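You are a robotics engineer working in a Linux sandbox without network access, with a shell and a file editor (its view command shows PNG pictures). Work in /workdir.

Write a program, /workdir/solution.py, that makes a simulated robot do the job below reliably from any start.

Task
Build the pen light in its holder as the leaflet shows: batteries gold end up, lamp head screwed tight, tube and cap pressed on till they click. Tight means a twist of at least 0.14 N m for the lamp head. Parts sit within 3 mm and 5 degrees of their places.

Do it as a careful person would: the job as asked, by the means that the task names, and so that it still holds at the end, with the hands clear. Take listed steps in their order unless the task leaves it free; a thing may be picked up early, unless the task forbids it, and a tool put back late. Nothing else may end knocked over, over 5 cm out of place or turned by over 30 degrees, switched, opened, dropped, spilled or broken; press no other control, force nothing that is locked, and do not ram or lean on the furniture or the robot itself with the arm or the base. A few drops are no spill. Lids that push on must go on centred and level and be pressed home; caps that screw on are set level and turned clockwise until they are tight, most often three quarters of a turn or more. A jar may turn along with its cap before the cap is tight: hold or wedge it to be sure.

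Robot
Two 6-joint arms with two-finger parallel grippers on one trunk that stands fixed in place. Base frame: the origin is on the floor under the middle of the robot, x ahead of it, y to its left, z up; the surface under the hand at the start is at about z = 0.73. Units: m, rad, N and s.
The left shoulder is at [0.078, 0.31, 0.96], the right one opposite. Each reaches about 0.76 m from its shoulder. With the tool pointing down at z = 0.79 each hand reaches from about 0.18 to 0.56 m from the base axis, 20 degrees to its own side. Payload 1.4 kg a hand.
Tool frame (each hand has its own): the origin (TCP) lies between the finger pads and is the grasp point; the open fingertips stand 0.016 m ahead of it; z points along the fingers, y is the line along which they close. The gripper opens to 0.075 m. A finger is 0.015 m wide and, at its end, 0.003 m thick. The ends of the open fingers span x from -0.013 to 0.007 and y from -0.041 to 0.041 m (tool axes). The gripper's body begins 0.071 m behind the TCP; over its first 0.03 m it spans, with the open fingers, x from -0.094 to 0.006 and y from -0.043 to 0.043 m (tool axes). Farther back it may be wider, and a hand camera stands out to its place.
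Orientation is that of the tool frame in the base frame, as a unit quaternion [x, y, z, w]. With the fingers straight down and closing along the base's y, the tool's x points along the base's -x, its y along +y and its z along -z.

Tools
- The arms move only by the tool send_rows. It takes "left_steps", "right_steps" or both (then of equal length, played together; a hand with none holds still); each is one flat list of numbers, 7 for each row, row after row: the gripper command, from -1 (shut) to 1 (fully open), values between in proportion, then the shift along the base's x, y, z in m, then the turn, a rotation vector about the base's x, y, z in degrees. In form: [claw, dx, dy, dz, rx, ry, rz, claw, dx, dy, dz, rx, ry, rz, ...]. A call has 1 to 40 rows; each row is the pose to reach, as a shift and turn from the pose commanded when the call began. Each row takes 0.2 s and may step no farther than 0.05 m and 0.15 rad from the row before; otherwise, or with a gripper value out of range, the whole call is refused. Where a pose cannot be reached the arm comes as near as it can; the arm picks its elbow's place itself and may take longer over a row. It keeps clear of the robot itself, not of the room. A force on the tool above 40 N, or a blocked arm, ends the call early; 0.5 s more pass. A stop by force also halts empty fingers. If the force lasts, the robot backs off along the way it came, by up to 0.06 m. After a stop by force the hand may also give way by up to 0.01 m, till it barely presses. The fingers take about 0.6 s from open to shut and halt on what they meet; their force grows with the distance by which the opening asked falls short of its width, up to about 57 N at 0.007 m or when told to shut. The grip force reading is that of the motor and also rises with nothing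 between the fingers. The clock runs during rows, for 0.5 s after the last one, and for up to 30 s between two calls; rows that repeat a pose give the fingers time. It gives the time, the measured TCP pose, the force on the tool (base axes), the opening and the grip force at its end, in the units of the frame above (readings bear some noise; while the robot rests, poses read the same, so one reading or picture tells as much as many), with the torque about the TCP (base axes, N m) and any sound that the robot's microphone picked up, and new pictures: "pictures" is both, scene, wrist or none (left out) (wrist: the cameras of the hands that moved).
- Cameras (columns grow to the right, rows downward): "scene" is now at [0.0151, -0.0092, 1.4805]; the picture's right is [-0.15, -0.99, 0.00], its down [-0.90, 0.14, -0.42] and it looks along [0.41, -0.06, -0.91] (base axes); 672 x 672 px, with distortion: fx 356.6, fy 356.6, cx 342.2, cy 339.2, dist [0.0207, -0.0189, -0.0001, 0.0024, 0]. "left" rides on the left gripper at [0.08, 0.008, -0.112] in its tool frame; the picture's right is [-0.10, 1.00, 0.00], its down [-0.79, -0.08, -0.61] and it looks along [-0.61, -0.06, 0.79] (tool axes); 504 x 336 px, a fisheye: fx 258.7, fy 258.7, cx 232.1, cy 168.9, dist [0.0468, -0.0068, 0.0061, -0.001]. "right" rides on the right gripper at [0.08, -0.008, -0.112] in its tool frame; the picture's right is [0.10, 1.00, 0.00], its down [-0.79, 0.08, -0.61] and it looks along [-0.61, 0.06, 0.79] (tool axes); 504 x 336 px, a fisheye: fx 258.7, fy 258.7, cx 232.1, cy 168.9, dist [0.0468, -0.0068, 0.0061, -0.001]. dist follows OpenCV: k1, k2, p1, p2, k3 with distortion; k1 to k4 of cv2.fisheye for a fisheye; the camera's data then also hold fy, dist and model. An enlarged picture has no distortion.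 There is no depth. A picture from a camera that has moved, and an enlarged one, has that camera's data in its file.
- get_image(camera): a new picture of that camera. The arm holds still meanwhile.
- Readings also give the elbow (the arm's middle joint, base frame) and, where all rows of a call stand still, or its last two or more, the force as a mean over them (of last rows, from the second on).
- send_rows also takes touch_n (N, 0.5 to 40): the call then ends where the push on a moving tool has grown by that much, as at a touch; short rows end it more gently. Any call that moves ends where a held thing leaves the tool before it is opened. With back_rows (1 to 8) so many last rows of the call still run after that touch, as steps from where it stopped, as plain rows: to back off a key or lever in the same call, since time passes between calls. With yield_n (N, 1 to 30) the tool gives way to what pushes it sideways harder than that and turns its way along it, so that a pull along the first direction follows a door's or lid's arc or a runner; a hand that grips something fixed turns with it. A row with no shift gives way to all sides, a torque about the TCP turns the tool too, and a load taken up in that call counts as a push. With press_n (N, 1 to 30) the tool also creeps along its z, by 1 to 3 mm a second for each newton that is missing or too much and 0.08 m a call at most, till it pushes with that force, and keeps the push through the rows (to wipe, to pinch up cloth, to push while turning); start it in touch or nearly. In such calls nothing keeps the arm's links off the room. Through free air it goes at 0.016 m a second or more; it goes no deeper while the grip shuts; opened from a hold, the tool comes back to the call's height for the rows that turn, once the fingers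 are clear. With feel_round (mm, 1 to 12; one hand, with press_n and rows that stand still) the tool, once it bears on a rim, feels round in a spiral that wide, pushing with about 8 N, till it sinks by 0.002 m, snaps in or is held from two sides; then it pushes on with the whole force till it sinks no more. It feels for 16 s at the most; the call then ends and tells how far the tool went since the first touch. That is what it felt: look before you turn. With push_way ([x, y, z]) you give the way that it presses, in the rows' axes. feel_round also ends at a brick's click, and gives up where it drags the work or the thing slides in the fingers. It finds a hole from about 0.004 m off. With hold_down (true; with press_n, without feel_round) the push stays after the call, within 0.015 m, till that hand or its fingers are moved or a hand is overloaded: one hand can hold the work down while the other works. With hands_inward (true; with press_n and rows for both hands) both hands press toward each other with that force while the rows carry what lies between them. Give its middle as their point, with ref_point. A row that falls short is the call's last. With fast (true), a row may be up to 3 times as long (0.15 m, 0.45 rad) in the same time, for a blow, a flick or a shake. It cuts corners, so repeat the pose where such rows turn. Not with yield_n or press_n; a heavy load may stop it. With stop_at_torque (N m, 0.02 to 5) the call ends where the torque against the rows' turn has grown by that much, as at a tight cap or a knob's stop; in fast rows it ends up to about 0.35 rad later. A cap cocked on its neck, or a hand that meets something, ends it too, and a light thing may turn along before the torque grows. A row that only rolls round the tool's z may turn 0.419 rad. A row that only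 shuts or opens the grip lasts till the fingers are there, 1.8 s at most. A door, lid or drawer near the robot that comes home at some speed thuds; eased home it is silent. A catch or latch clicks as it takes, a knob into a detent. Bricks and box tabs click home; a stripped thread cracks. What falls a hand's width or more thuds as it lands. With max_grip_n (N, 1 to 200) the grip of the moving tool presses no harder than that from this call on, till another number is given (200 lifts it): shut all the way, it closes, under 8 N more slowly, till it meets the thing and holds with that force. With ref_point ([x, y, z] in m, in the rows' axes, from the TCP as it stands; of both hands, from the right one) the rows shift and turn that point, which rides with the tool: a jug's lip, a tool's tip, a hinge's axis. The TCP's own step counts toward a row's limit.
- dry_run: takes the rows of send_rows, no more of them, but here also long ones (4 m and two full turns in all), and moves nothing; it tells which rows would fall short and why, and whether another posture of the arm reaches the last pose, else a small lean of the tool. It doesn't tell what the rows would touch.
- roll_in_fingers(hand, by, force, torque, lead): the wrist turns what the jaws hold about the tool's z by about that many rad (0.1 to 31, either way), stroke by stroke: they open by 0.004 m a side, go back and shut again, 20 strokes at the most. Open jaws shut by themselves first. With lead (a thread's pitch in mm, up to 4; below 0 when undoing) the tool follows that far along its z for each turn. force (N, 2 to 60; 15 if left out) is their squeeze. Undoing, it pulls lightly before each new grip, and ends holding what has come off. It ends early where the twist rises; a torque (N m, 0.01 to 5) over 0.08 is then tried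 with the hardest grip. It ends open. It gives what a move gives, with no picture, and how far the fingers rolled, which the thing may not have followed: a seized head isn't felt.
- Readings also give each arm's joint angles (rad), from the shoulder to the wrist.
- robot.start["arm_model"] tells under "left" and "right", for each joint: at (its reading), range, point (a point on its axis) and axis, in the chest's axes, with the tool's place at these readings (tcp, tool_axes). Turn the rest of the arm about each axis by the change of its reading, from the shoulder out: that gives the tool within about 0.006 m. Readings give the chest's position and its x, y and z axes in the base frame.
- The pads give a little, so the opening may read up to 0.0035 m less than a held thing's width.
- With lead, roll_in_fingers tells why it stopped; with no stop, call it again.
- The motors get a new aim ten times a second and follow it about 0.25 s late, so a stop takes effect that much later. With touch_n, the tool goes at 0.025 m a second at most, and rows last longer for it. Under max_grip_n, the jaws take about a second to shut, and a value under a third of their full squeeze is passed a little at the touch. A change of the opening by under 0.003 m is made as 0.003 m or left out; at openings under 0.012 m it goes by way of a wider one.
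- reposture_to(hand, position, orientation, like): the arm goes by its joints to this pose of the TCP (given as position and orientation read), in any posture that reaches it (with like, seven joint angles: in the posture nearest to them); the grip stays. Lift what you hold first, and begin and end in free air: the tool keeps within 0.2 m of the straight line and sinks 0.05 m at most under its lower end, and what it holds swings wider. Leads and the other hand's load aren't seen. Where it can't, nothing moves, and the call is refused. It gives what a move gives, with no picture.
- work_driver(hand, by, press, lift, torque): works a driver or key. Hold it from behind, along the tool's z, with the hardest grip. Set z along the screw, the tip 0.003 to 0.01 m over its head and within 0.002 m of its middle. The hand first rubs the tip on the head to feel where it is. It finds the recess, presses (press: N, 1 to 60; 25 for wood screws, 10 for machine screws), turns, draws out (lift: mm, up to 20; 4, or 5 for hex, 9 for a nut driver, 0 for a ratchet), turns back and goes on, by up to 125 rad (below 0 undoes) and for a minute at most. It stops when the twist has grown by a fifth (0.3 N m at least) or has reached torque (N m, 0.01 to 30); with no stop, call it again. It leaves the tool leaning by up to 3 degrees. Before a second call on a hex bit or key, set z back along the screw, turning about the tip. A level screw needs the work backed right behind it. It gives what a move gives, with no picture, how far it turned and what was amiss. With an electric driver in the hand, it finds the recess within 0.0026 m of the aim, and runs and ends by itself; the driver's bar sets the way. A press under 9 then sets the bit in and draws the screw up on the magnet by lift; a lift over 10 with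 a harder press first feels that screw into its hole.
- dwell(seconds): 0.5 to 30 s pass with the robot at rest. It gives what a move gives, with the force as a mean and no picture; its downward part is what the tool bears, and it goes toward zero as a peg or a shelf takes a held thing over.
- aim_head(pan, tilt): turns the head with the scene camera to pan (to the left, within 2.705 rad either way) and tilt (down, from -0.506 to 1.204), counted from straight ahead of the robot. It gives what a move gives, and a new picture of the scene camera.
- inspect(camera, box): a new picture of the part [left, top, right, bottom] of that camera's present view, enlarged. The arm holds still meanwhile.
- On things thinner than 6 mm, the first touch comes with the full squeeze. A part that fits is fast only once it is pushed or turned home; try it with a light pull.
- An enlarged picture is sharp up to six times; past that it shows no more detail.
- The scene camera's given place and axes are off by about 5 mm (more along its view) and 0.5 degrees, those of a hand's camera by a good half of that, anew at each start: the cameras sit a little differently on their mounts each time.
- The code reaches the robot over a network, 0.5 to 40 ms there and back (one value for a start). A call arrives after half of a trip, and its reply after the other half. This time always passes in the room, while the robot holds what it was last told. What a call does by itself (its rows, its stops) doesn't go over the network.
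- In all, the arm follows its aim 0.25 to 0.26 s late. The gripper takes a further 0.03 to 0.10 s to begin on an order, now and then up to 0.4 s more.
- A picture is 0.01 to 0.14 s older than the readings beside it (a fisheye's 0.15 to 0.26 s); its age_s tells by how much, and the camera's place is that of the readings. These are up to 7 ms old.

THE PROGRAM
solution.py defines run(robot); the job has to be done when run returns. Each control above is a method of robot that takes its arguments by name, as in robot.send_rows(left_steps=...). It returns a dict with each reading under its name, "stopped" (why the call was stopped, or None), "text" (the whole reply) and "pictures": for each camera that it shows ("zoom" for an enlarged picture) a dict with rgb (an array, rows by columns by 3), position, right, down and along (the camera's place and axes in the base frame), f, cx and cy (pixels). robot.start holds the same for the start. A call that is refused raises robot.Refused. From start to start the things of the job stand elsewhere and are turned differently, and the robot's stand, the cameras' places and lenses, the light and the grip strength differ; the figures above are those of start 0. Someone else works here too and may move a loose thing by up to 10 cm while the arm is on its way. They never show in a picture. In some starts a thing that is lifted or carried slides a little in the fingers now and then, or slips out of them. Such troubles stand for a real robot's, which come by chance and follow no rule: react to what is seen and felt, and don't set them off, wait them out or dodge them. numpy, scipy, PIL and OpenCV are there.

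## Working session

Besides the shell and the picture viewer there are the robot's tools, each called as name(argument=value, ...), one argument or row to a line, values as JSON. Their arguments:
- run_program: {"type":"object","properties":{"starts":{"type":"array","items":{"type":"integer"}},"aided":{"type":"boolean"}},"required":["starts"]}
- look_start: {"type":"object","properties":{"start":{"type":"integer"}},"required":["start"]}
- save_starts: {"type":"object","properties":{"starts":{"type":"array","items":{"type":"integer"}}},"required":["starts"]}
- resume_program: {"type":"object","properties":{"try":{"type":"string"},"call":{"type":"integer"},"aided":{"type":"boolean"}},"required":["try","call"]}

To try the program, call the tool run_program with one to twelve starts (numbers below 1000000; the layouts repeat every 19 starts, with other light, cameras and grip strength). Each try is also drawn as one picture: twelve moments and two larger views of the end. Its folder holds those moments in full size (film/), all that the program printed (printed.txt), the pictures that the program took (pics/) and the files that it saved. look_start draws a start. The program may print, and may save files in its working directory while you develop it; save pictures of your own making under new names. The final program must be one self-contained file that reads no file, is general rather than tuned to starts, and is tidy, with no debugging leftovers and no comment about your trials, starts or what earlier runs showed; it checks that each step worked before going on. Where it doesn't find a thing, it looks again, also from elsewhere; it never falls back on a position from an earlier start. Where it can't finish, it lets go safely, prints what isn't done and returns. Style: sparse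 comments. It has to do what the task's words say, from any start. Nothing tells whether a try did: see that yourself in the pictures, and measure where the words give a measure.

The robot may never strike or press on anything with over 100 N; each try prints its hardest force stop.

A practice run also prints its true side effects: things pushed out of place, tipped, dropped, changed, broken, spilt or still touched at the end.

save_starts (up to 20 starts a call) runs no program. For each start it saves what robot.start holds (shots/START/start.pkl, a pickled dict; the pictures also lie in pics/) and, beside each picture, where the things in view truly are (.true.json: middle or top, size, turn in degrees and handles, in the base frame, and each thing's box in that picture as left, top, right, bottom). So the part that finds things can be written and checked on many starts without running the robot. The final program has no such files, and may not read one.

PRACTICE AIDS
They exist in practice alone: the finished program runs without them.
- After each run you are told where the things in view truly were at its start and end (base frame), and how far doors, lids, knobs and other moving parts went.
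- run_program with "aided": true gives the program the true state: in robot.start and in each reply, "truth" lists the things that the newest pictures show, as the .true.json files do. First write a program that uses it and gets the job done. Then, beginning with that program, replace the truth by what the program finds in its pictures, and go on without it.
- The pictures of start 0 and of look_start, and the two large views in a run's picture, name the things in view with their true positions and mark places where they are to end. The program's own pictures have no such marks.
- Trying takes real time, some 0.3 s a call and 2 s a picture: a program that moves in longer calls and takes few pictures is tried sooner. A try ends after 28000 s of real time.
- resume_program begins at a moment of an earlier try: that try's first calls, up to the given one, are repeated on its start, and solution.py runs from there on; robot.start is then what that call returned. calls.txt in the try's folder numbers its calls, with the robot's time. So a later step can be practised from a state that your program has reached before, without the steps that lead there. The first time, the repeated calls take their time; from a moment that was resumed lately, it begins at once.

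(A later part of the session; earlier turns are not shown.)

```bash
cd /workdir && ls src dev && wc -l src/*.py && cat src/h_job.py
```

```text
dev:
an1.py
an10.py
an11.py
an12.py
an13.py
an14.py
an15.py
an16.py
an17.py
an3.py
an5.py
an6.py
an7.py
an8.py
an9.py
build.py
bundle.py
cmd.py
dims.py
dims2.py
ed.py
exp1.py
exp10.py
exp11.py
exp12.py
exp13.py
exp14.py
exp15.py
exp16.py
exp17.py
exp2.py
exp3.py
exp4.py
exp5.py
exp6.py
exp7.py
exp8.py
exp9.py
exphead.py
fing.py
fk.py
fr.py
g
hooks.py
kin.py
kin0.py
l
layouts.json
m
m2
mock.py
mock_extra.py
mont.py
mouth.py
off.py
old_parts.py
old_shape.py
old_vision.py
pics8
plan_test.py
refind.py
replay.py
rp.py
s
st.py
state.py
t
vis.py
z.py

src:
a_kin.py
b_shape.py
c_parts.py
d_vision.py
e_arm.py
f_scene.py
g_plan.py
h_job.py
  127 src/a_kin.py
  141 src/b_shape.py
  118 src/c_parts.py
  254 src/d_vision.py
  283 src/e_arm.py
  249 src/f_scene.py
  183 src/g_plan.py
  406 src/h_job.py
 1761 total


# ---------------------------------------------------------------- handling parts

ENTERED = 0.003
TRIAL_TURNS = np.array([0, 2, 1, 3, 2, 0]) / 3
TRIAL_SHIFTS = [*np.zeros((3, 3)), *ring(0.0005, 0, count=3)]


def leaning(arm, T, degrees):
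    """The pose leant toward the arm."""
    inward = unit((SHOULDER[arm.side] - T[:3, 3]) * [1, 1, 0])
    return moved(T, np.r_[0, 0, 0, np.radians(degrees) * np.cross(UP, inward)])


class Seat(namedtuple("Seat", "base mouth depth home turn", defaults=[0])):
    """mouth: the part's pose in its base as it starts in; depth: how far the hand sets it in; home: where it ends.

    turn: by up to how many degrees it is turned between tries, as a close fit binds in some places."""

    def approach(self, arm):
        """The motions from where the part is set to where it hovers, upright and leaning."""
        mouth = self.base.world @ self.mouth
        return raised(np.array([mouth, leaning(arm, mouth, 10)]), 0.025) @ inv(raised(mouth, -self.depth))


class Handler:
    """Takes parts, sets them in and puts them down."""

    def __init__(self, scene):
        self.scene, self.planner = scene, Planner(scene)

    def lookout(self, arm, ahead=0.29, aside=0.385, tilt=45):
        """Joints at which the hand's camera faces the holder; by default, from out of the way."""
        holder = self.scene.loose(HOLDER)
        place = np.array([ahead, np.sign(SHOULDER[arm.side][1]) * aside, 0.99])
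        way = (holder.middle if holder else BENCH_MIDDLE) - place
        return joints_for(arm.side, pose(place, tool_axes(np.degrees(np.arctan2(way[1], way[0])), tilt))) - arm.offset

    def travel(self, arm, goal):
        if (goal != arm.q).any():
            stops = self.planner.route(arm, goal)
            arm.sweep(*(q for q, before in zip(stops, [arm.q] + stops) if (q != before).any()))

    def draw_near(self, arm, point, sink=0.0):
        arm.set_jaws(OPEN)
        self.travel(arm, self.planner.vantage(arm, point, sink))

    def prepare(self):
        """Clears the view, and calibrates each hand's camera on its fingers and each arm on the bench."""
        scene = self.scene
        for arm in scene.arms:
            scene.confirm([arm.camera.view(apply(arm.hand.T, [0, 0, -0.015]), 0.07)], arm.fingers, need=0.3)
            arm.move(self.lookout(arm))
        holder = self.locate(HOLDER)
        for arm in scene.arms:
            scene.confirm([arm.camera.view(holder.middle, 0.2)], list(scene.things))
        return holder

    def locate(self, kind):
        """A loose thing of that kind, looked for from other places too if need be."""
        scene = self.scene
        scene.take_stock()
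        for arm, aside in [(arm, aside) for aside in (0.24, 0.42) for arm in scene.arms]:
            if not scene.loose(kind):
                self.travel(arm, self.lookout(arm, 0.42, aside, 10))
                scene.search(Survey(arm.camera.view(apply(arm.camera.world, UP), 1)))
                self.travel(arm, self.lookout(arm))
        if not scene.loose(kind):
            raise Setback(f"no {kind.name} is to be seen")
        return scene.loose(kind)

    def reach(self, part, plan):
        """Brings the open fingers round the part. Gives the pose that the hand was aimed at."""
        scene, arm = self.scene, plan.arm
        grasp = inv(part.world) @ plan.start @ plan.grasp
        arm.set_jaws(wide_enough(part.kind))
        self.travel(arm, arm.joints(raised(part.world @ grasp, HOVER)))
        landmarks = scene.family(part.parent) if part.kind is BATTERY and part.parent else part.lineage()[:2]
        if not scene.see(arm.camera, landmarks):
            raise Setback(f"the {part.kind.name} is not where it was")
        arm.glide(raised(part.world @ grasp, 0.025))
        arm.glide(arm.over(part.world @ grasp, 0.007))
        if not scene.see(arm.camera, [part]):
            raise Setback(f"the {part.kind.name} is not between the fingers")
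        goal = part.world @ grasp
        arm.trim(goal, PAD, 0.0012)
        arm.lower(apply(arm.hand.T, PAD)[2] - apply(goal, PAD)[2])
        note("grasp error", gap(arm.hand.T, goal))  #DBG
        if norm(apply(arm.hand.T, PAD) - apply(goal, PAD)) > 0.006:
            raise Setback(f"the fingers don't get round the {part.kind.name}")
        return goal

    def take(self, part, plan):
        scene, arm = self.scene, plan.arm
        goal = self.reach(part, plan)
        arm.set_jaws(0, part.kind.squeeze)
        note("width", arm.width)  #DBG
        if not part.kind.radius < arm.width < 2 * part.kind.radius + 0.003:
            raise Setback(f"the fingers missed the {part.kind.name}")
        in_hand = inv(plan.grasp)
        part.T = moved(in_hand, gap(in_hand, inv(arm.hand.T) @ goal @ in_hand) * [1, 0, 1, 0, 1, 0])
        part.parent, arm.held, arm.snapped = arm.hand, part, False
        scene.belief.reset(part, IN_HAND)
        arm.glide(raised(arm.hand.T, HOVER))
        self.check_hold(arm)
        note("in hand", gap(in_hand, part.T))  #DBG

    def check_hold(self, arm):
        scene, part = self.scene, arm.held
        view = scene.close_up(arm.camera, [part], 0.02)
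        for doubt in (0.25, 25):
            scene.belief.loosen(part, doubt * IN_HAND)
            if scene.confirm([view], [part]):
                return
        raise Setback(f"the {part.kind.name} has shifted in the fingers")

    def put_down(self, arm, T):
        part = arm.held
        self.travel(arm, arm.joints(raised(T @ inv(part.T), HOVER)))
        with suppress(Setback):
            self.check_hold(arm)
        goal = T @ inv(part.T)
        arm.glide(arm.over(goal, 0.009))
        arm.trim(goal, PAD, 0.005)
        arm.lower(arm.hand.T[2, 3] - goal[2, 3] - 0.004)
        arm.lower(arm.hand.T[2, 3] - goal[2, 3] + 0.002, force=1.5)
        arm.held = None
        part.attach(None)

    def withdraw(self):
        """Puts down what is still held, lets go, and takes the hands out of the way."""
        for arm in sorted(self.scene.arms, key=lambda arm: bool(arm.held)):
            if arm.held:
                self.lift(arm)
            if arm.held:
                self.put_down(arm, self.planner.berth_for_held(arm))
            if arm.opening == 0:
                arm.relax()
                arm.set_jaws(arm.width + 0.021)
            if norm(arm.q - self.lookout(arm)) > 0.3:
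                self.lift(arm)
                self.travel(arm, self.lookout(arm))

    @contextmanager
    def attempt(self):
        """Steps that end with the hands empty and out of the way, whether or not they went well."""
        try:
            yield
            self.withdraw()
        except Setback as setback:
            print(f"Looking again: {setback}.")
            with suppress(Setback):
                self.withdraw()
            self.withdraw()

    def lift(self, arm):
        with suppress(Setback):
            arm.glide(raised(arm.hand.T, HOVER))

    def fetch(self, part, seat):
        """Takes the part in a hold that suits the seat, if need be by way of the table. Gives the plan."""
        scene = self.scene
        for count in range(4):
            goals = raised(seat.base.world @ seat.mouth, -seat.depth) @ SPINS
            plan = self.planner.carry(part, part.world, goals, seat, seat.turn)
            bother = 3 * (count + 1)
            detour = self.planner.detour(part, goals, seat) if plan.cost > bother + 1 else Plan()
            note("PLAN", part.kind.name, *[f"{p.arm.side} {p.cost:.1f} {np.degrees(np.arctan2(p.grasp[0, 2], -p.grasp[2, 2])):.0f} {mrad(p.goal[:3, 3])}" if p.arm else "-" for p in (plan, detour)])  #DBG
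            if detour.cost + bother >= plan.cost:
                break
            self.take(part, detour)
            self.put_down(detour.arm, detour.goal)
            self.withdraw()
            scene.forget(part)
            laid, part, plan = part, self.locate(part.kind), Plan()
            if part.reversible and not laid.reversible:
                part.choose_top(laid.world[:3, 2])
        if not plan.arm:
            raise Setback(f"the {part.kind.name} can't be reached")
        self.take(part, plan)
        return plan

    def watch(self, arm, base, mouth):
        """Looks at the held part and its base from both hands. Gives the part's pose at the mouth."""
        scene, part = self.scene, arm.held
        views = [each.camera.view(apply(base.world, mouth[:3, 3]), 0.055 + part.kind.height / 2)
                 for each in (arm, arm.other)]
        for _ in range(2):
            if any(scene.confirm(some, [part], base.lineage()[:2]) for some in (views, views[:1], views[1:])):
                return inv(base.world @ mouth) @ part.world
            self.check_hold(arm)
        raise Setback(f"the {base.kind.name} is not seen under the {part.kind.name}")

    def set_in(self, part, seat):
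        """Fetches the part and sets it into its seat. Gives the arm, its fingers still shut, and the part."""
        plan = self.fetch(part, seat)
        self.insert(plan, seat)
        part, plan.arm.held = plan.arm.held, None
        part.attach(seat.base)
        return plan.arm, part

    def insert(self, plan, seat):
        """Lowers the held part into its seat. Gives how deep it has gone."""
        arm, part, base = plan.arm, plan.arm.held, seat.base
        centred = pose(seat.mouth[:3, 3], base.world[:3, :3].T @ plan.goal[:3, :3])
        for count, (turn, shift) in enumerate(zip(TRIAL_TURNS, TRIAL_SHIFTS)):
            mouth = moved(centred @ spin(-turn * seat.turn), shift)
            self.travel(arm, arm.joints(arm.over(base.world @ mouth @ inv(part.T), 0.025)))
            if count == 0:
                self.draw_near(arm.other, apply(base.world, mouth[:3, 3]), 0.025 + seat.depth)
            self.line_up(arm, base, mouth)
            arm.lower((part.world - base.world @ mouth)[2, 3] + 0.006, force=1.5)
            depth = self.depth_in(arm, base, mouth)
            for _ in range(2):
                if ENTERED < depth < seat.depth - 0.009:
                    arm.slide(base.world @ raised(mouth, -seat.depth) @ inv(part.T))
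                    depth = self.depth_in(arm, base, mouth)
            if depth > np.clip(seat.depth - 0.009, ENTERED, 0.01):
                return depth
            if seat.turn:
                self.peel_off(arm, base, mouth, depth)
            arm.glide(raised(arm.hand.T, 0.012))
        raise Setback(f"the {part.kind.name} doesn't go in")

    def peel_off(self, arm, base, mouth, depth):
        """Tips the held part off the mouth: where it binds, a straight lift would take the pen along."""
        part = arm.held
        for degrees in (10, 6):
            arm.slide(raised(leaning(arm, part.world, degrees), max(depth, 0) + 0.004) @ inv(part.T))
            depth = self.depth_in(arm, base, mouth)
            if depth < -0.002 or part.world[:3, 2] @ base.world[:3, 2] < np.cos(np.radians(4)):
                break

    def line_up(self, arm, base, mouth):
        """Brings the held part just over its pose at the mouth."""
        part = arm.held
        self.scene.belief.loosen(part, IN_HAND / 4)
        for within in np.linspace(0.0004, 0.0008, 7):
            self.watch(arm, base, mouth)
            if arm.trim(base.world @ mouth @ inv(part.T), part.T[:3, 3], within):
                break
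        arm.lower((part.world - base.world @ mouth)[2, 3] - 0.003)

    def depth_in(self, arm, base, mouth):
        """How deep the held part is both felt and seen to be in the mouth; 0 if it is beside it."""
        belief, felt = self.scene.belief, -(inv(base.world @ mouth) @ arm.held.world)[2, 3]
        belief.loosen(arm.hand, SLACK)
        belief.loosen(arm.held, IN_HAND / 4)
        belief.loosen(base.lineage()[-2], IN_HOLDER)
        T = self.watch(arm, base, mouth)
        crossing = T[:3, 3] - T[:3, 2] * T[2, 3] / T[2, 2]
        note("depth", -T[2, 3], felt, crossing, T[:2, 2] / 1000 * 57.3)  #DBG
        return min(-T[2, 3], felt + 0.001) * (norm(crossing) < 0.004)


# ---------------------------------------------------------------- the job

STROKE, THREAD_PITCH = 78, 0.002
RUNNING_TORQUE, TIGHT_TORQUE = 0.15, 0.3
CATCH = 0.0014  # how far a catch holds its part up till it clicks
ON_CATCH = 0.1249 + CATCH / 2


def twist(arm, centre, degrees, step, squeeze, limit):
    """Turns clockwise, bearing down lightly. True if the torque has grown by the limit."""
    arm.set_jaws(0, squeeze)
    try:
        arm.turn(centre, -degrees, step, force=3, stop_at_torque=limit)
        return arm.reply[arm.side + "_ft_torque"][2] > limit + 0.03
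    except Resistance:
        return True
    finally:
        note("twist", squeeze, arm.reply[arm.side + "_ft_torque"][2] + 1e-3 and f"{arm.reply[arm.side + '_ft_torque'][2]:.2f}", arm.width, apply(arm.hand.T, PAD) - centre)  #DBG
        arm.relax()


def screw(handler, seat, part, arm):
    if arm:
        handler.withdraw()
    axis = seat.base.world @ seat.mouth
    home = raised(axis, -seat.home)
    part.T = raised(seat.mouth, min(part.T[2, 3], -seat.depth))
    handler.scene.belief.reset(part, spread([0.5, 0.5, 2], [1, 1, 0]))
    plan = handler.planner.carry(part, home, home @ SPINS, sweep=STROKE)
    if not plan.arm:
        raise Setback(f"there is no room to turn the {part.kind.name}")
    arm, centre = plan.arm, axis[:3, 3]
    start = handler.reach(part, plan._replace(start=part.world @ inv(home) @ plan.goal))
    snug = False
    for _ in range(22):
        if snug and any(twist(arm, centre, degrees, 0.5, 35, TIGHT_TORQUE) for degrees in range(2, 9)):
            return
        snug = not snug and twist(arm, centre, STROKE, 2.5, 20, RUNNING_TORQUE)
        sink = np.clip(part.T[2, 3] + seat.home, 0, THREAD_PITCH * STROKE / 360)
        part.T, start = raised(part.T, -sink), raised(start, -sink)
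        arm.set_jaws(wide_enough(part.kind))
        arm.turn(centre, np.degrees(gap(arm.hand.T, start)[5]) + 3, 4)
        arm.glide(start)
    raise Setback(f"the {part.kind.name} doesn't come tight")


def bear_on(seat, part, arm, forces):
    return arm.push(part.world[:3, 3], max(part.T[2, 3] - seat.mouth[2, 3] + seat.home, 0), forces)


def rest(handler, seat, part, arm):
    if arm:
        bear_on(seat, part, arm, [3])


def press(handler, seat, part, arm):
    if not arm:
        plan = handler.planner.in_place(part)
        handler.reach(part, plan)
        arm, plan.arm.snapped = plan.arm, False
    arm.set_jaws(0, 40)
    if not bear_on(seat, part, arm, range(6, 31, 2)):
        raise Setback(f"the {part.kind.name} doesn't click")


def install(handler, kind, seat, fasten=None, part=None):
    """Sets a part in and fastens it. After a setback it goes on from what is seen."""
    scene, home = handler.scene, raised(seat.mouth, -seat.home)
    built, fast = set(scene.family(seat.base.lineage()[-1])) - {part}, not fasten
    within = 0.005 if fasten is press else 0.003  # a click tells the depth better than a picture
    for _ in range(7):
        with handler.attempt():
            arm = None
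            if not part or part.T[2, 3] > seat.mouth[2, 3] - ENTERED:
                arm, part = handler.set_in(part or handler.locate(kind), seat)
            if fasten:
                fasten(handler, seat, part, arm)
            part.T, fast = home, True
        handled = [thing for thing in scene.things if thing.kind is kind and thing not in built]
        for thing in handled:
            scene.forget(thing.lineage()[-1] if thing.loose else thing)
        part = None if handled and all(thing.loose for thing in handled) else scene.seated(kind, seat.base, home)
        if part and fast and norm(gap(home, part.T)[:3]) < within and part.T[2, 2] > np.cos(np.radians(5)):
            part.T = home
            scene.belief.reset(part, spread(0.3, [0.4, 0.4, 0]))
            return part
    raise Setback(f"the {kind.name} could not be fitted")


def cap_height(handler, cap):
    """How high the cap stands over the lamp head, whose edges are plainer than the tube's."""
    scene, (_, _, head, grip, _) = handler.scene, cap.lineage()
    for arm in scene.arms:
        handler.draw_near(arm, cap.middle)
    scene.belief.loosen(cap, spread(1.5, [1, 1, 0]))
    seen = all(scene.see(arm.camera, [head, grip], [cap]) for arm in scene.arms)
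    note("GAUGE", (inv(head.world) @ cap.world)[:3, 3])  #DBG
    scene.belief.loosen(cap, spread(0.5, 0))
    seen &= scene.confirm([scene.close_up(arm.camera, [part], 0.01) for arm in scene.arms for part in (head, cap)],
                          [head], [cap])
    note("GAUGE", (inv(head.world) @ cap.world)[:3, 3], truth(handler, "tube", "cap"))  #DBG
    handler.withdraw()
    if not seen:
        raise Setback(f"the {cap.kind.name} is not seen well")
    return (inv(head.world) @ cap.world)[2, 3]


def fit_tube(handler, seat):
    """The tube's ends look alike, but only one has the catch for the cap: laid on that one, it stands higher."""
    scene, tube, enough = handler.scene, None, ON_CATCH
    for _ in range(6):
        tube = install(handler, TUBE, seat, part=tube)
        cap = install(handler, CAP, Seat(tube, TUBE_TOP, 0.011, 0.011), rest)
        on_tube, height = cap.T, None
        with handler.attempt():
            height = cap_height(handler, cap)
            handler.take(cap, handler.planner.in_place(cap))
        scene.forget(cap)
        note("GAUGE", truth(handler, "tube", "cap"))  #DBG
        if height is None or scene.seated(CAP, tube, on_tube):
            continue
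        if height > enough:
            return install(handler, TUBE, seat, press, tube)
        enough = min(enough, height + CATCH / 2)
        tube.choose_top(-UP)
    raise Setback(f"neither end of the {TUBE.name} takes the {CAP.name}")


def run(robot):
    handler = Handler(Scene(robot))
    to_do = [BATTERY] * len(CHAMBERS) + [HEAD, TUBE, LINER, CAP]

    def done(part):
        note(truth(handler, "tube", "liner", "cap"))  #DBG
        to_do.remove(part.kind)
        return part

    try:
        grip = handler.scene.family(handler.prepare())[1]
        for chamber in CHAMBERS:
            done(install(handler, BATTERY, Seat(grip, chamber, 0.019, 0.04)))
        head = done(install(handler, HEAD, Seat(grip, pose(), 0.006, 0.012), screw))
        tube = done(fit_tube(handler, Seat(head, pose(0.0315 * UP), 0.007, 0.0075)))
        done(install(handler, LINER, Seat(tube, TUBE_TOP, 0.07, 0.104, turn=22)))
        done(install(handler, CAP, Seat(tube, TUBE_TOP, 0.011, 0.012), press))
        print("The pen light is built.")
    except Setback as setback:
        with suppress(Setback):
            handler.withdraw()
        print(f"Stopped: {setback}. Not fitted: {', '.join(kind.name for kind in to_do)}.")
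```

```bash
cd /workdir && cat src/a_kin.py src/b_shape.py src/c_parts.py
```

```text
from collections import namedtuple
from contextlib import contextmanager, suppress
from functools import lru_cache

import cv2
import numpy as np
from scipy import ndimage
from scipy.spatial import ConvexHull
from scipy.spatial.transform import Rotation

UP = np.array([0.0, 0.0, 1.0])
TABLE = 0.73
SIDES = ("left", "right")


# ---------------------------------------------------------------- geometry

def unit(v):
    return v / np.maximum(np.linalg.norm(v, axis=-1, keepdims=True), 1e-12)


def norm(v):
    return np.linalg.norm(v, axis=-1)


def exp_rot(v):
    return cv2.Rodrigues(np.asarray(v, float))[0]


def log_rot(R):
    return Rotation.from_matrix(R).as_rotvec()


def pose(p=(0, 0, 0), R=None):
    T = np.eye(4)
    T[:3, 3] = p
    if R is not None:
        T[:3, :3] = R
    return T


def inv(T):
    return pose(-T[:3, :3].T @ T[:3, 3], T[:3, :3].T)


def apply(T, points):
    return np.asarray(points, float) @ T[:3, :3].T + T[:3, 3]


def moved(T, step):
    """T shifted by step[:3] and turned about its own origin by step[3:], in outer axes."""
    turn = exp_rot(step[3:]) if len(step) == 6 else np.eye(3)
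    return pose(T[:3, 3] + step[:3], turn @ T[:3, :3])


def gap(T, goal):
    return np.r_[goal[:3, 3] - T[:3, 3], log_rot(goal[:3, :3] @ T[:3, :3].T)]


def spin(degrees):
    return pose(R=exp_rot(np.radians(degrees) * UP))


def raised(T, height):
    return pose(height * UP) @ T


def tool_axes(heading, tilt):
    """Jaws level, fingers leaning from straight down by tilt toward heading (degrees)."""
    angles = np.stack(np.broadcast_arrays(heading, 180.0 - np.asarray(tilt)), -1)
    return Rotation.from_euler("ZY", angles, degrees=True).as_matrix()


# ---------------------------------------------------------------- arm model

SHOULDER = {"left": np.array([0.06, 0.3, 0.96]), "right": np.array([0.06, -0.3, 0.96])}
UPPER_ARM, FOREARM, BEND = 0.264, np.hypot(0.245, 0.06), np.arctan2(0.06, 0.245)
WRIST_TO_TCP = np.array([0.044, 0.0, 0.1663])
Q_LOW = np.array([-2.5, -1.536, BEND, -1.536, -1.536, -2.059])
Q_HIGH = np.array([2.5, 2.059, 3.054, 1.536, 1.536, 2.059])


def joints_for(side, T):
    """Joint angles for one or many tool poses; nan where out of reach."""
    x, z = T[..., :3, 0], T[..., :3, 2]
    wrist = T[..., :3, 3] - T[..., :3, :3] @ WRIST_TO_TCP - SHOULDER[side]
    out = unit(wrist * [1, 1, 0])
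    pitch = np.arctan2((z * out).sum(-1), z[..., 2]) % (2 * np.pi)
    sin, cos = np.sin(pitch)[..., None], np.cos(pitch)[..., None]
    link, across = out * sin + UP * cos, out * cos - UP * sin
    reach = wrist - 0.074 * link - 0.02 * out
    c = ((reach ** 2).sum(-1) - UPPER_ARM ** 2 - FOREARM ** 2) / (2 * UPPER_ARM * FOREARM)
    elbow = np.arccos(np.where(np.abs(c) <= 1, c, np.nan))
    lift = np.arctan2((reach * out).sum(-1), reach[..., 2])
    lift = lift - np.arctan2(FOREARM * np.sin(elbow), UPPER_ARM + FOREARM * c)
    swing = np.arcsin(np.clip((z * np.cross(UP, out)).sum(-1), -1, 1))
    roll = np.arctan2((x * np.cross(z, across)).sum(-1), (x * across).sum(-1))
    yaw = np.arctan2(out[..., 1], out[..., 0])
    return np.stack([yaw, lift, elbow + BEND, pitch - lift - elbow - BEND, swing, roll], -1)


def chain(side, q):
    """The tool pose, a point on each joint axis, and those axes."""
    out = np.array([np.cos(q[0]), np.sin(q[0]), 0.0])
    level = np.array([-out[1], out[0], 0.0])

    def lean(angle):
        return out * np.sin(angle) + UP * np.cos(angle)

    pitch = q[1] + q[2] + q[3]
    links = [SHOULDER[side], 0.02 * out, UPPER_ARM * lean(q[1]),
             FOREARM * lean(q[1] + q[2] - BEND), 0.074 * lean(pitch), np.zeros(3)]
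    points = np.cumsum(links, 0)
    across = lean(pitch + np.pi / 2)
    z = lean(pitch) * np.cos(q[4]) + level * np.sin(q[4])
    x = across * np.cos(q[5]) + np.cross(z, across) * np.sin(q[5])
    R = np.stack([x, np.cross(z, x), z], 1)
    return pose(points[5] + R @ WRIST_TO_TCP, R), points, np.array([UP, level, level, level, -across, z])


def tool_pose(side, q):
    return chain(side, q)[0]


def jacobian(side, q):
    T, points, axes = chain(side, q)
    return np.r_[np.cross(axes, T[:3, 3] - points).T, axes.T]


# ---------------------------------------------------------------- shapes

# How the colour changes on crossing an edge inward, and how much any other change counts.
NONE, ANY, LIGHT, DARK, RED, GREEN, GOLD, GLASS = range(8)
CUES = np.array([[0, 0, 0], [0, 0, 0], [0.3, 0.4, 0.3], [-0.3, -0.4, -0.3], [1, -1.1, 0],
                 [-1, 1.05, 0], [0.7, 0, -1], [-0.6, 0, 0.7]], np.float32)
LENIENCY = np.array([0, 0.6, 0, 0, 0, 0, 0, 0.4], np.float32)


def ring(radius, z, half_side=0.0, count=48):
    angle = (np.arange(count) + 0.5) * 2 * np.pi / count
    way = np.c_[np.cos(angle), np.sin(angle)]
    return np.c_[way * radius + np.sign(way) * half_side, np.full(count, z)]


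def rect(x0, x1, y0, y1, z):
    return np.array([[x1, y1, z], [x0, y1, z], [x0, y0, z], [x1, y0, z]], float)


class Shape:
    """Sampled edges and convex pieces of a rigid thing. Measures are given in mm."""

    def __init__(self, opaque=True):
        self.opaque = opaque
        self.edges = np.zeros((0, 7, 3))  # point, tangent, two normals, two inward ways, three cues
        self.pieces, self.tinted, self.hulls = [], [], []

    @property
    def corners(self):
        return np.concatenate(self.pieces)

    def solid(self, points, tinted=True):
        """A convex piece; a tinted one has the colour by which the thing is found."""
        points = np.reshape(points, (-1, 3)) / 1000.0
        self.hulls.append(np.unique(ConvexHull(points).equations.round(6), axis=0))
        self.pieces.append(points)
        self.tinted.append(tinted)
        return self

    def loft(self, rings, cues, creases=None, spacing=0.002):
        """A skin over the rings: a silhouette cue for each band, and cues for rings seen face on."""
        rings = np.array(rings) / 1000.0
        after = np.roll(rings, -1, 1)
        middle = (rings[:-1] + rings[1:] + after[:-1] + after[1:]) / 4
        normal = unit(np.cross(after[1:] - rings[:-1], rings[1:] - after[:-1]))
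        rows = [self.edges]

        def add(a, b, middles, normals, marks):
            tangent = unit(b - a)
            ways = [unit(np.cross(tangent, np.cross(m - a, tangent))) for m in middles]
            counts = np.maximum(np.round(norm(b - a) / spacing), 1).astype(int) * any(marks)
            share = np.concatenate([(np.arange(n) + 0.5) / max(n, 1) for n in counts])
            row = np.repeat(np.stack([a, tangent, *normals, *ways, a * 0 + marks], 1), counts, 0)
            row[:, 0] += share[:, None] * np.repeat(b - a, counts, 0)
            rows.append(row)

        for k, cue in enumerate(cues):
            if rings[k + 1, 0, 2] != rings[k, 0, 2]:
                add(rings[k], rings[k + 1], (middle[k], np.roll(middle[k], 1, 0)),
                    (normal[k], np.roll(normal[k], 1, 0)), (cue, cue, NONE))
            if k:
                add(rings[k], after[k], middle[k - 1:k + 1], normal[k - 1:k + 1],
                    (cues[k - 1], cue, (creases or {}).get(k, NONE)))
        self.edges = np.concatenate(rows)
        return self

    def lathe(self, profile, cues, creases=None):
        return self.loft([ring(r, z) for r, z in profile], cues, creases)

    def drum(self, radius, low, high, tinted=True):
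        return self.solid([ring(radius, low, count=24), ring(radius, high, count=24)], tinted)

    def box(self, x0, x1, y0, y1, low, high, cue):
        x, y = (x0 + x1) / 2, (y0 + y1) / 2
        walls = [rect(x0, x1, y0, y1, low), rect(x0, x1, y0, y1, high)]
        rings = [rect(x, x, y, y, low), *walls, rect(x, x, y, y, high)]
        return self.loft(rings, [cue] * 3, spacing=0.003).solid(walls)

    def outline(self, eye):
        """Points, tangents, inward ways and cues of the edges that face the eye."""
        e = self.edges
        ray = eye - e[:, 0]
        one, two = (ray * e[:, 2]).sum(1) > 0, (ray * e[:, 3]).sum(1) > 0
        cue = np.select([one & two, one, two], [e[:, 6, 2], e[:, 6, 0], e[:, 6, 1]], NONE).astype(int)
        inward = np.where(one[:, None], e[:, 4], e[:, 5])
        inward = np.where((one & two)[:, None], inward, -unit(e[:, 2] + e[:, 3]))
        keep = cue != NONE
        return e[keep, 0], e[keep, 1], inward[keep], cue[keep]

    def hides(self, eye, points, margin):
        hidden = np.zeros(len(points), bool)
        for planes in self.hulls * self.opaque:
            start = planes[:, :3] @ eye + planes[:, 3] - margin
            slope = (points - eye) @ planes[:, :3].T + 1e-12
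            at = -start / slope
            enter = np.where(slope < 0, at, 0).max(1, initial=0)
            hidden |= (enter > 0) & (enter < np.where(slope > 0, at, 1).min(1, initial=1))
        return hidden

    def distance(self, points):
        return np.min([(points @ planes[:, :3].T + planes[:, 3]).max(-1) for planes in self.hulls], 0)

    def cloud(self, spacing):
        """Points that fill the shape, among them its corners."""
        share = np.linspace(0, 0.5, 5)[:, None, None, None]
        points = np.concatenate([(share * p + (1 - share) * p[:, None]).reshape(-1, 3) for p in self.pieces])
        spaced = np.unique(np.round(points / spacing), axis=0, return_index=True)[1]
        return np.unique(np.r_[self.corners, points[spaced]], axis=0)


class Body:
    """A shape, or a bare frame, posed in its parent or else in the base frame."""

    kind = None

    def __init__(self, shape, T, parent=None):
        self.shape, self.T, self.parent = shape, T, parent

    @property
    def world(self):
        return self.parent.world @ self.T if self.parent else self.T

    @property
    def middle(self):
        corners = self.shape.corners
        return apply(self.world, (corners.min(0) + corners.max(0)) / 2)

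    @property
    def radius(self):
        return norm(np.ptp(self.shape.corners, axis=0)) / 2

    def nudge(self, step):
        self.T = moved(self.T, step)

    def lineage(self):
        return [self] + (self.parent.lineage() if self.parent else [])

    def attach(self, parent):
        self.T, self.parent = inv(parent.world) @ self.world if parent else self.world, parent


# ---------------------------------------------------------------- the things of the job

def holder_shape():
    return Shape().box(-30, 30, -30, 30, 0, 36, DARK).box(-11.7, 11.7, -52, 52, 0, 4, DARK)


def battery_shape():
    profile = [(0, 0), (5.15, 0), (5.15, 31), (5.15, 43.6), (0, 43.6)]
    shape = Shape().lathe(profile, [GREEN, GREEN, GOLD, GOLD], {2: GREEN})
    return shape.drum(5.15, 0, 31).drum(5.15, 29, 43.6, False)


def grip_shape():
    body = [ring(7.5, -55, 10.5, 24), ring(7.5, -13.5, 10.5, 24), ring(6, -12, 10.5, 24)]
    neck = [(15.55, -12), (15.55, -4), (15.3, -3), (15.3, 0), (13.5, 0), (0, 0)]
    return (Shape().loft(body + [ring(0, -12, 0, 24)], [ANY] * 3).solid(body, False)
            .lathe(neck, [ANY, NONE, ANY, ANY, NONE], {4: LIGHT}).drum(15.3, -14, 0, False))


def head_shape():
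    profile = [(0, 0), (18.9, 0), (19.3, 3), (19.3, 20.3), (18.9, 23.3), (14.5, 23.3), (14.5, 30.3),
               (13, 31.8), (0, 31.8)]
    return (Shape().lathe(profile, [DARK] * 5 + [ANY] * 3, {5: DARK})
            .drum(18.9, 0, 23.3).drum(14.3, 21, 30.5).drum(5.5, 30, 35.5, False))


def tube_shape():
    profile = [(0, 0), (17, 0), (17, 3), (17, 109), (17, 112), (0, 112)]
    shape = Shape(opaque=False).lathe(profile, [ANY, ANY, GLASS, ANY, ANY], dict.fromkeys(range(1, 5), ANY))
    return shape.lathe([(14.9, 8), (14.9, 104)], [GLASS]).drum(17, 0, 112)


def liner_shape():
    profile = [(0, 0), (12.8, 0), (14.1, 0), (14.1, 100), (12.8, 100), (0, 100)]
    return Shape().lathe(profile, [NONE, RED, RED, RED, NONE], {1: LIGHT, 4: LIGHT}).drum(14.1, 0, 100)


def cap_shape():
    profile = [(0, 0), (17.4, 0), (19.8, 0), (19.8, 16.1), (17, 19), (0, 19)]
    return Shape().lathe(profile, [NONE] + [RED] * 4, {1: ANY}).drum(19.8, 0, 16.1).drum(17, 0, 19)


def finger_shape(sign):
    cuts = [(-88, 7, 2, 25, -57), (-51, 7, 1.5, 19, -40), (-37, 7.5, 1.2, 12.6, -25),
            (-18, 6.5, 0, 6.8, -2), (-10.8, 7.5, 0, 4.5, 6), (-3, 7.5, 0.1, 2.8, 16)]
    rings = [(rect(*cut) * [1, sign, 1])[::sign] for cut in cuts]
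    shape = Shape().loft(rings + [np.tile(rings[-1].mean(0), (4, 1))], [NONE] * 2 + [DARK] * 4, spacing=0.0015)
    for pair in zip(rings, rings[1:]):
        shape.solid(pair)
    return shape


def palm_shape():
    camera = [(x, y, z) for x, z in [(92, -102), (68, -118), (74, -138), (100, -117)] for y in (-20, 20)]
    shape = Shape().solid(camera)
    for *sides, low, high in [(-90, 7, -50, 50, -85, -57), (-75, -13, -31, 31, -200, -85),
                              (-13, 72, -15, 15, -140, -120)]:
        shape.solid([rect(*sides, low), rect(*sides, high)])
    return shape


class Kind:
    """A kind of thing. Its frame lies in the middle of its lower end, with z along its axis.

    rests: the tilts at which it can lie on a table, each with the turn after which it looks the same.
    holds: heights on its axis, each with the point of the tool that may go there and a cost."""

    def __init__(self, name, colour, shape, rests, holds=(), squeeze=25):
        self.name, self.colour, self.shape = name, colour, shape
        self.rests, self.holds, self.squeeze = rests, holds, squeeze
        self.radius, self.height = norm(shape.corners[:, :2]).max(), shape.corners[:, 2].max()
        self.end_for_end = pose(self.height * UP, exp_rot([np.pi, 0, 0]))

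    def resting_poses(self, step, reversible=True):
        """How it can rest on a level surface, its middle over the origin."""
        for tilt, period in self.rests.items():
            period = period if reversible else period and 360
            R = exp_rot([0, np.radians(tilt), 0])
            T = pose([-R[0, 2] * self.height / 2, 0, -(self.shape.corners @ R[2]).min()], R)
            yield from (spin(angle - period / 2) @ T for angle in range(0, period or 1, step))


PAD, PAD_END, PAD_TIP = np.array([[0.001, 0, 0.008], [0.004, 0, 0.0125], [0.001, 0, 0.019]])
HOLDER = Kind("holder", "dark", holder_shape(), {0: 180})
GRIP = Kind("grip", None, grip_shape(), {})
BLOCK = Kind("battery block", "block", Shape().box(-65, 65, -22, 22, 0, 18, ANY), {0: 180})
BATTERY = Kind("battery", "green", battery_shape(), {0: 0, 90: 360, 180: 0},
               [(0.037, PAD, 0), (0.038, PAD_END, 1)])
HEAD = Kind("lamp head", "dark", head_shape(), {0: 0, 90: 360, 161: 360},
            [(0.015, PAD, 0), (0.02, PAD_END, 2), (0.0285, PAD_END, 4), (0.0285, PAD_TIP, 12)])
TUBE = Kind("clear tube", "glass", tube_shape(), {0: 0, 90: 180},
            [(0.05, PAD, 0), (0.075, PAD, 0.5), (0.095, PAD, 0.7), (0.06, PAD_END, 3), (0.1, PAD_END, 4)])
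LINER = Kind("pink liner", "pink", liner_shape(), {0: 0, 90: 180}, [(0.09, PAD, 0), (0.09, PAD_END, 3)], 10)
CAP = Kind("end cap", "pink", cap_shape(), {0: 0, 90: 360, 180: 0},
           [(0.013, PAD, 0), (0.012, PAD_END, 2), (0.006, PAD, 3), (0.014, PAD_TIP, 12)], 20)

NECK = pose([0, 0, 0.091])  # the top of the grip, in its holder
TUBE_TOP = pose(TUBE.height * UP)
SLOTS = [pose([x, 0, 0.005]) for x in (-0.04, 0, 0.04)]
CHAMBERS = [spin(angle) @ pose([0.0075, 0, 0]) for angle in (0, 120, 240)]


class Part(Body):
    def __init__(self, kind, T, parent=None):
        super().__init__(kind.shape, T, parent)
        self.kind, self.reversible = kind, kind.rests.get(90) == 180

    @property
    def loose(self):
        return not self.parent or self.parent.kind is BLOCK

    def choose_top(self, way):
        """Of two ends that look alike, the one that lies that way is the top from now on."""
        if self.world[:3, 2] @ way < 0:
            self.T = self.T @ self.kind.end_for_end
        self.reversible = False
```

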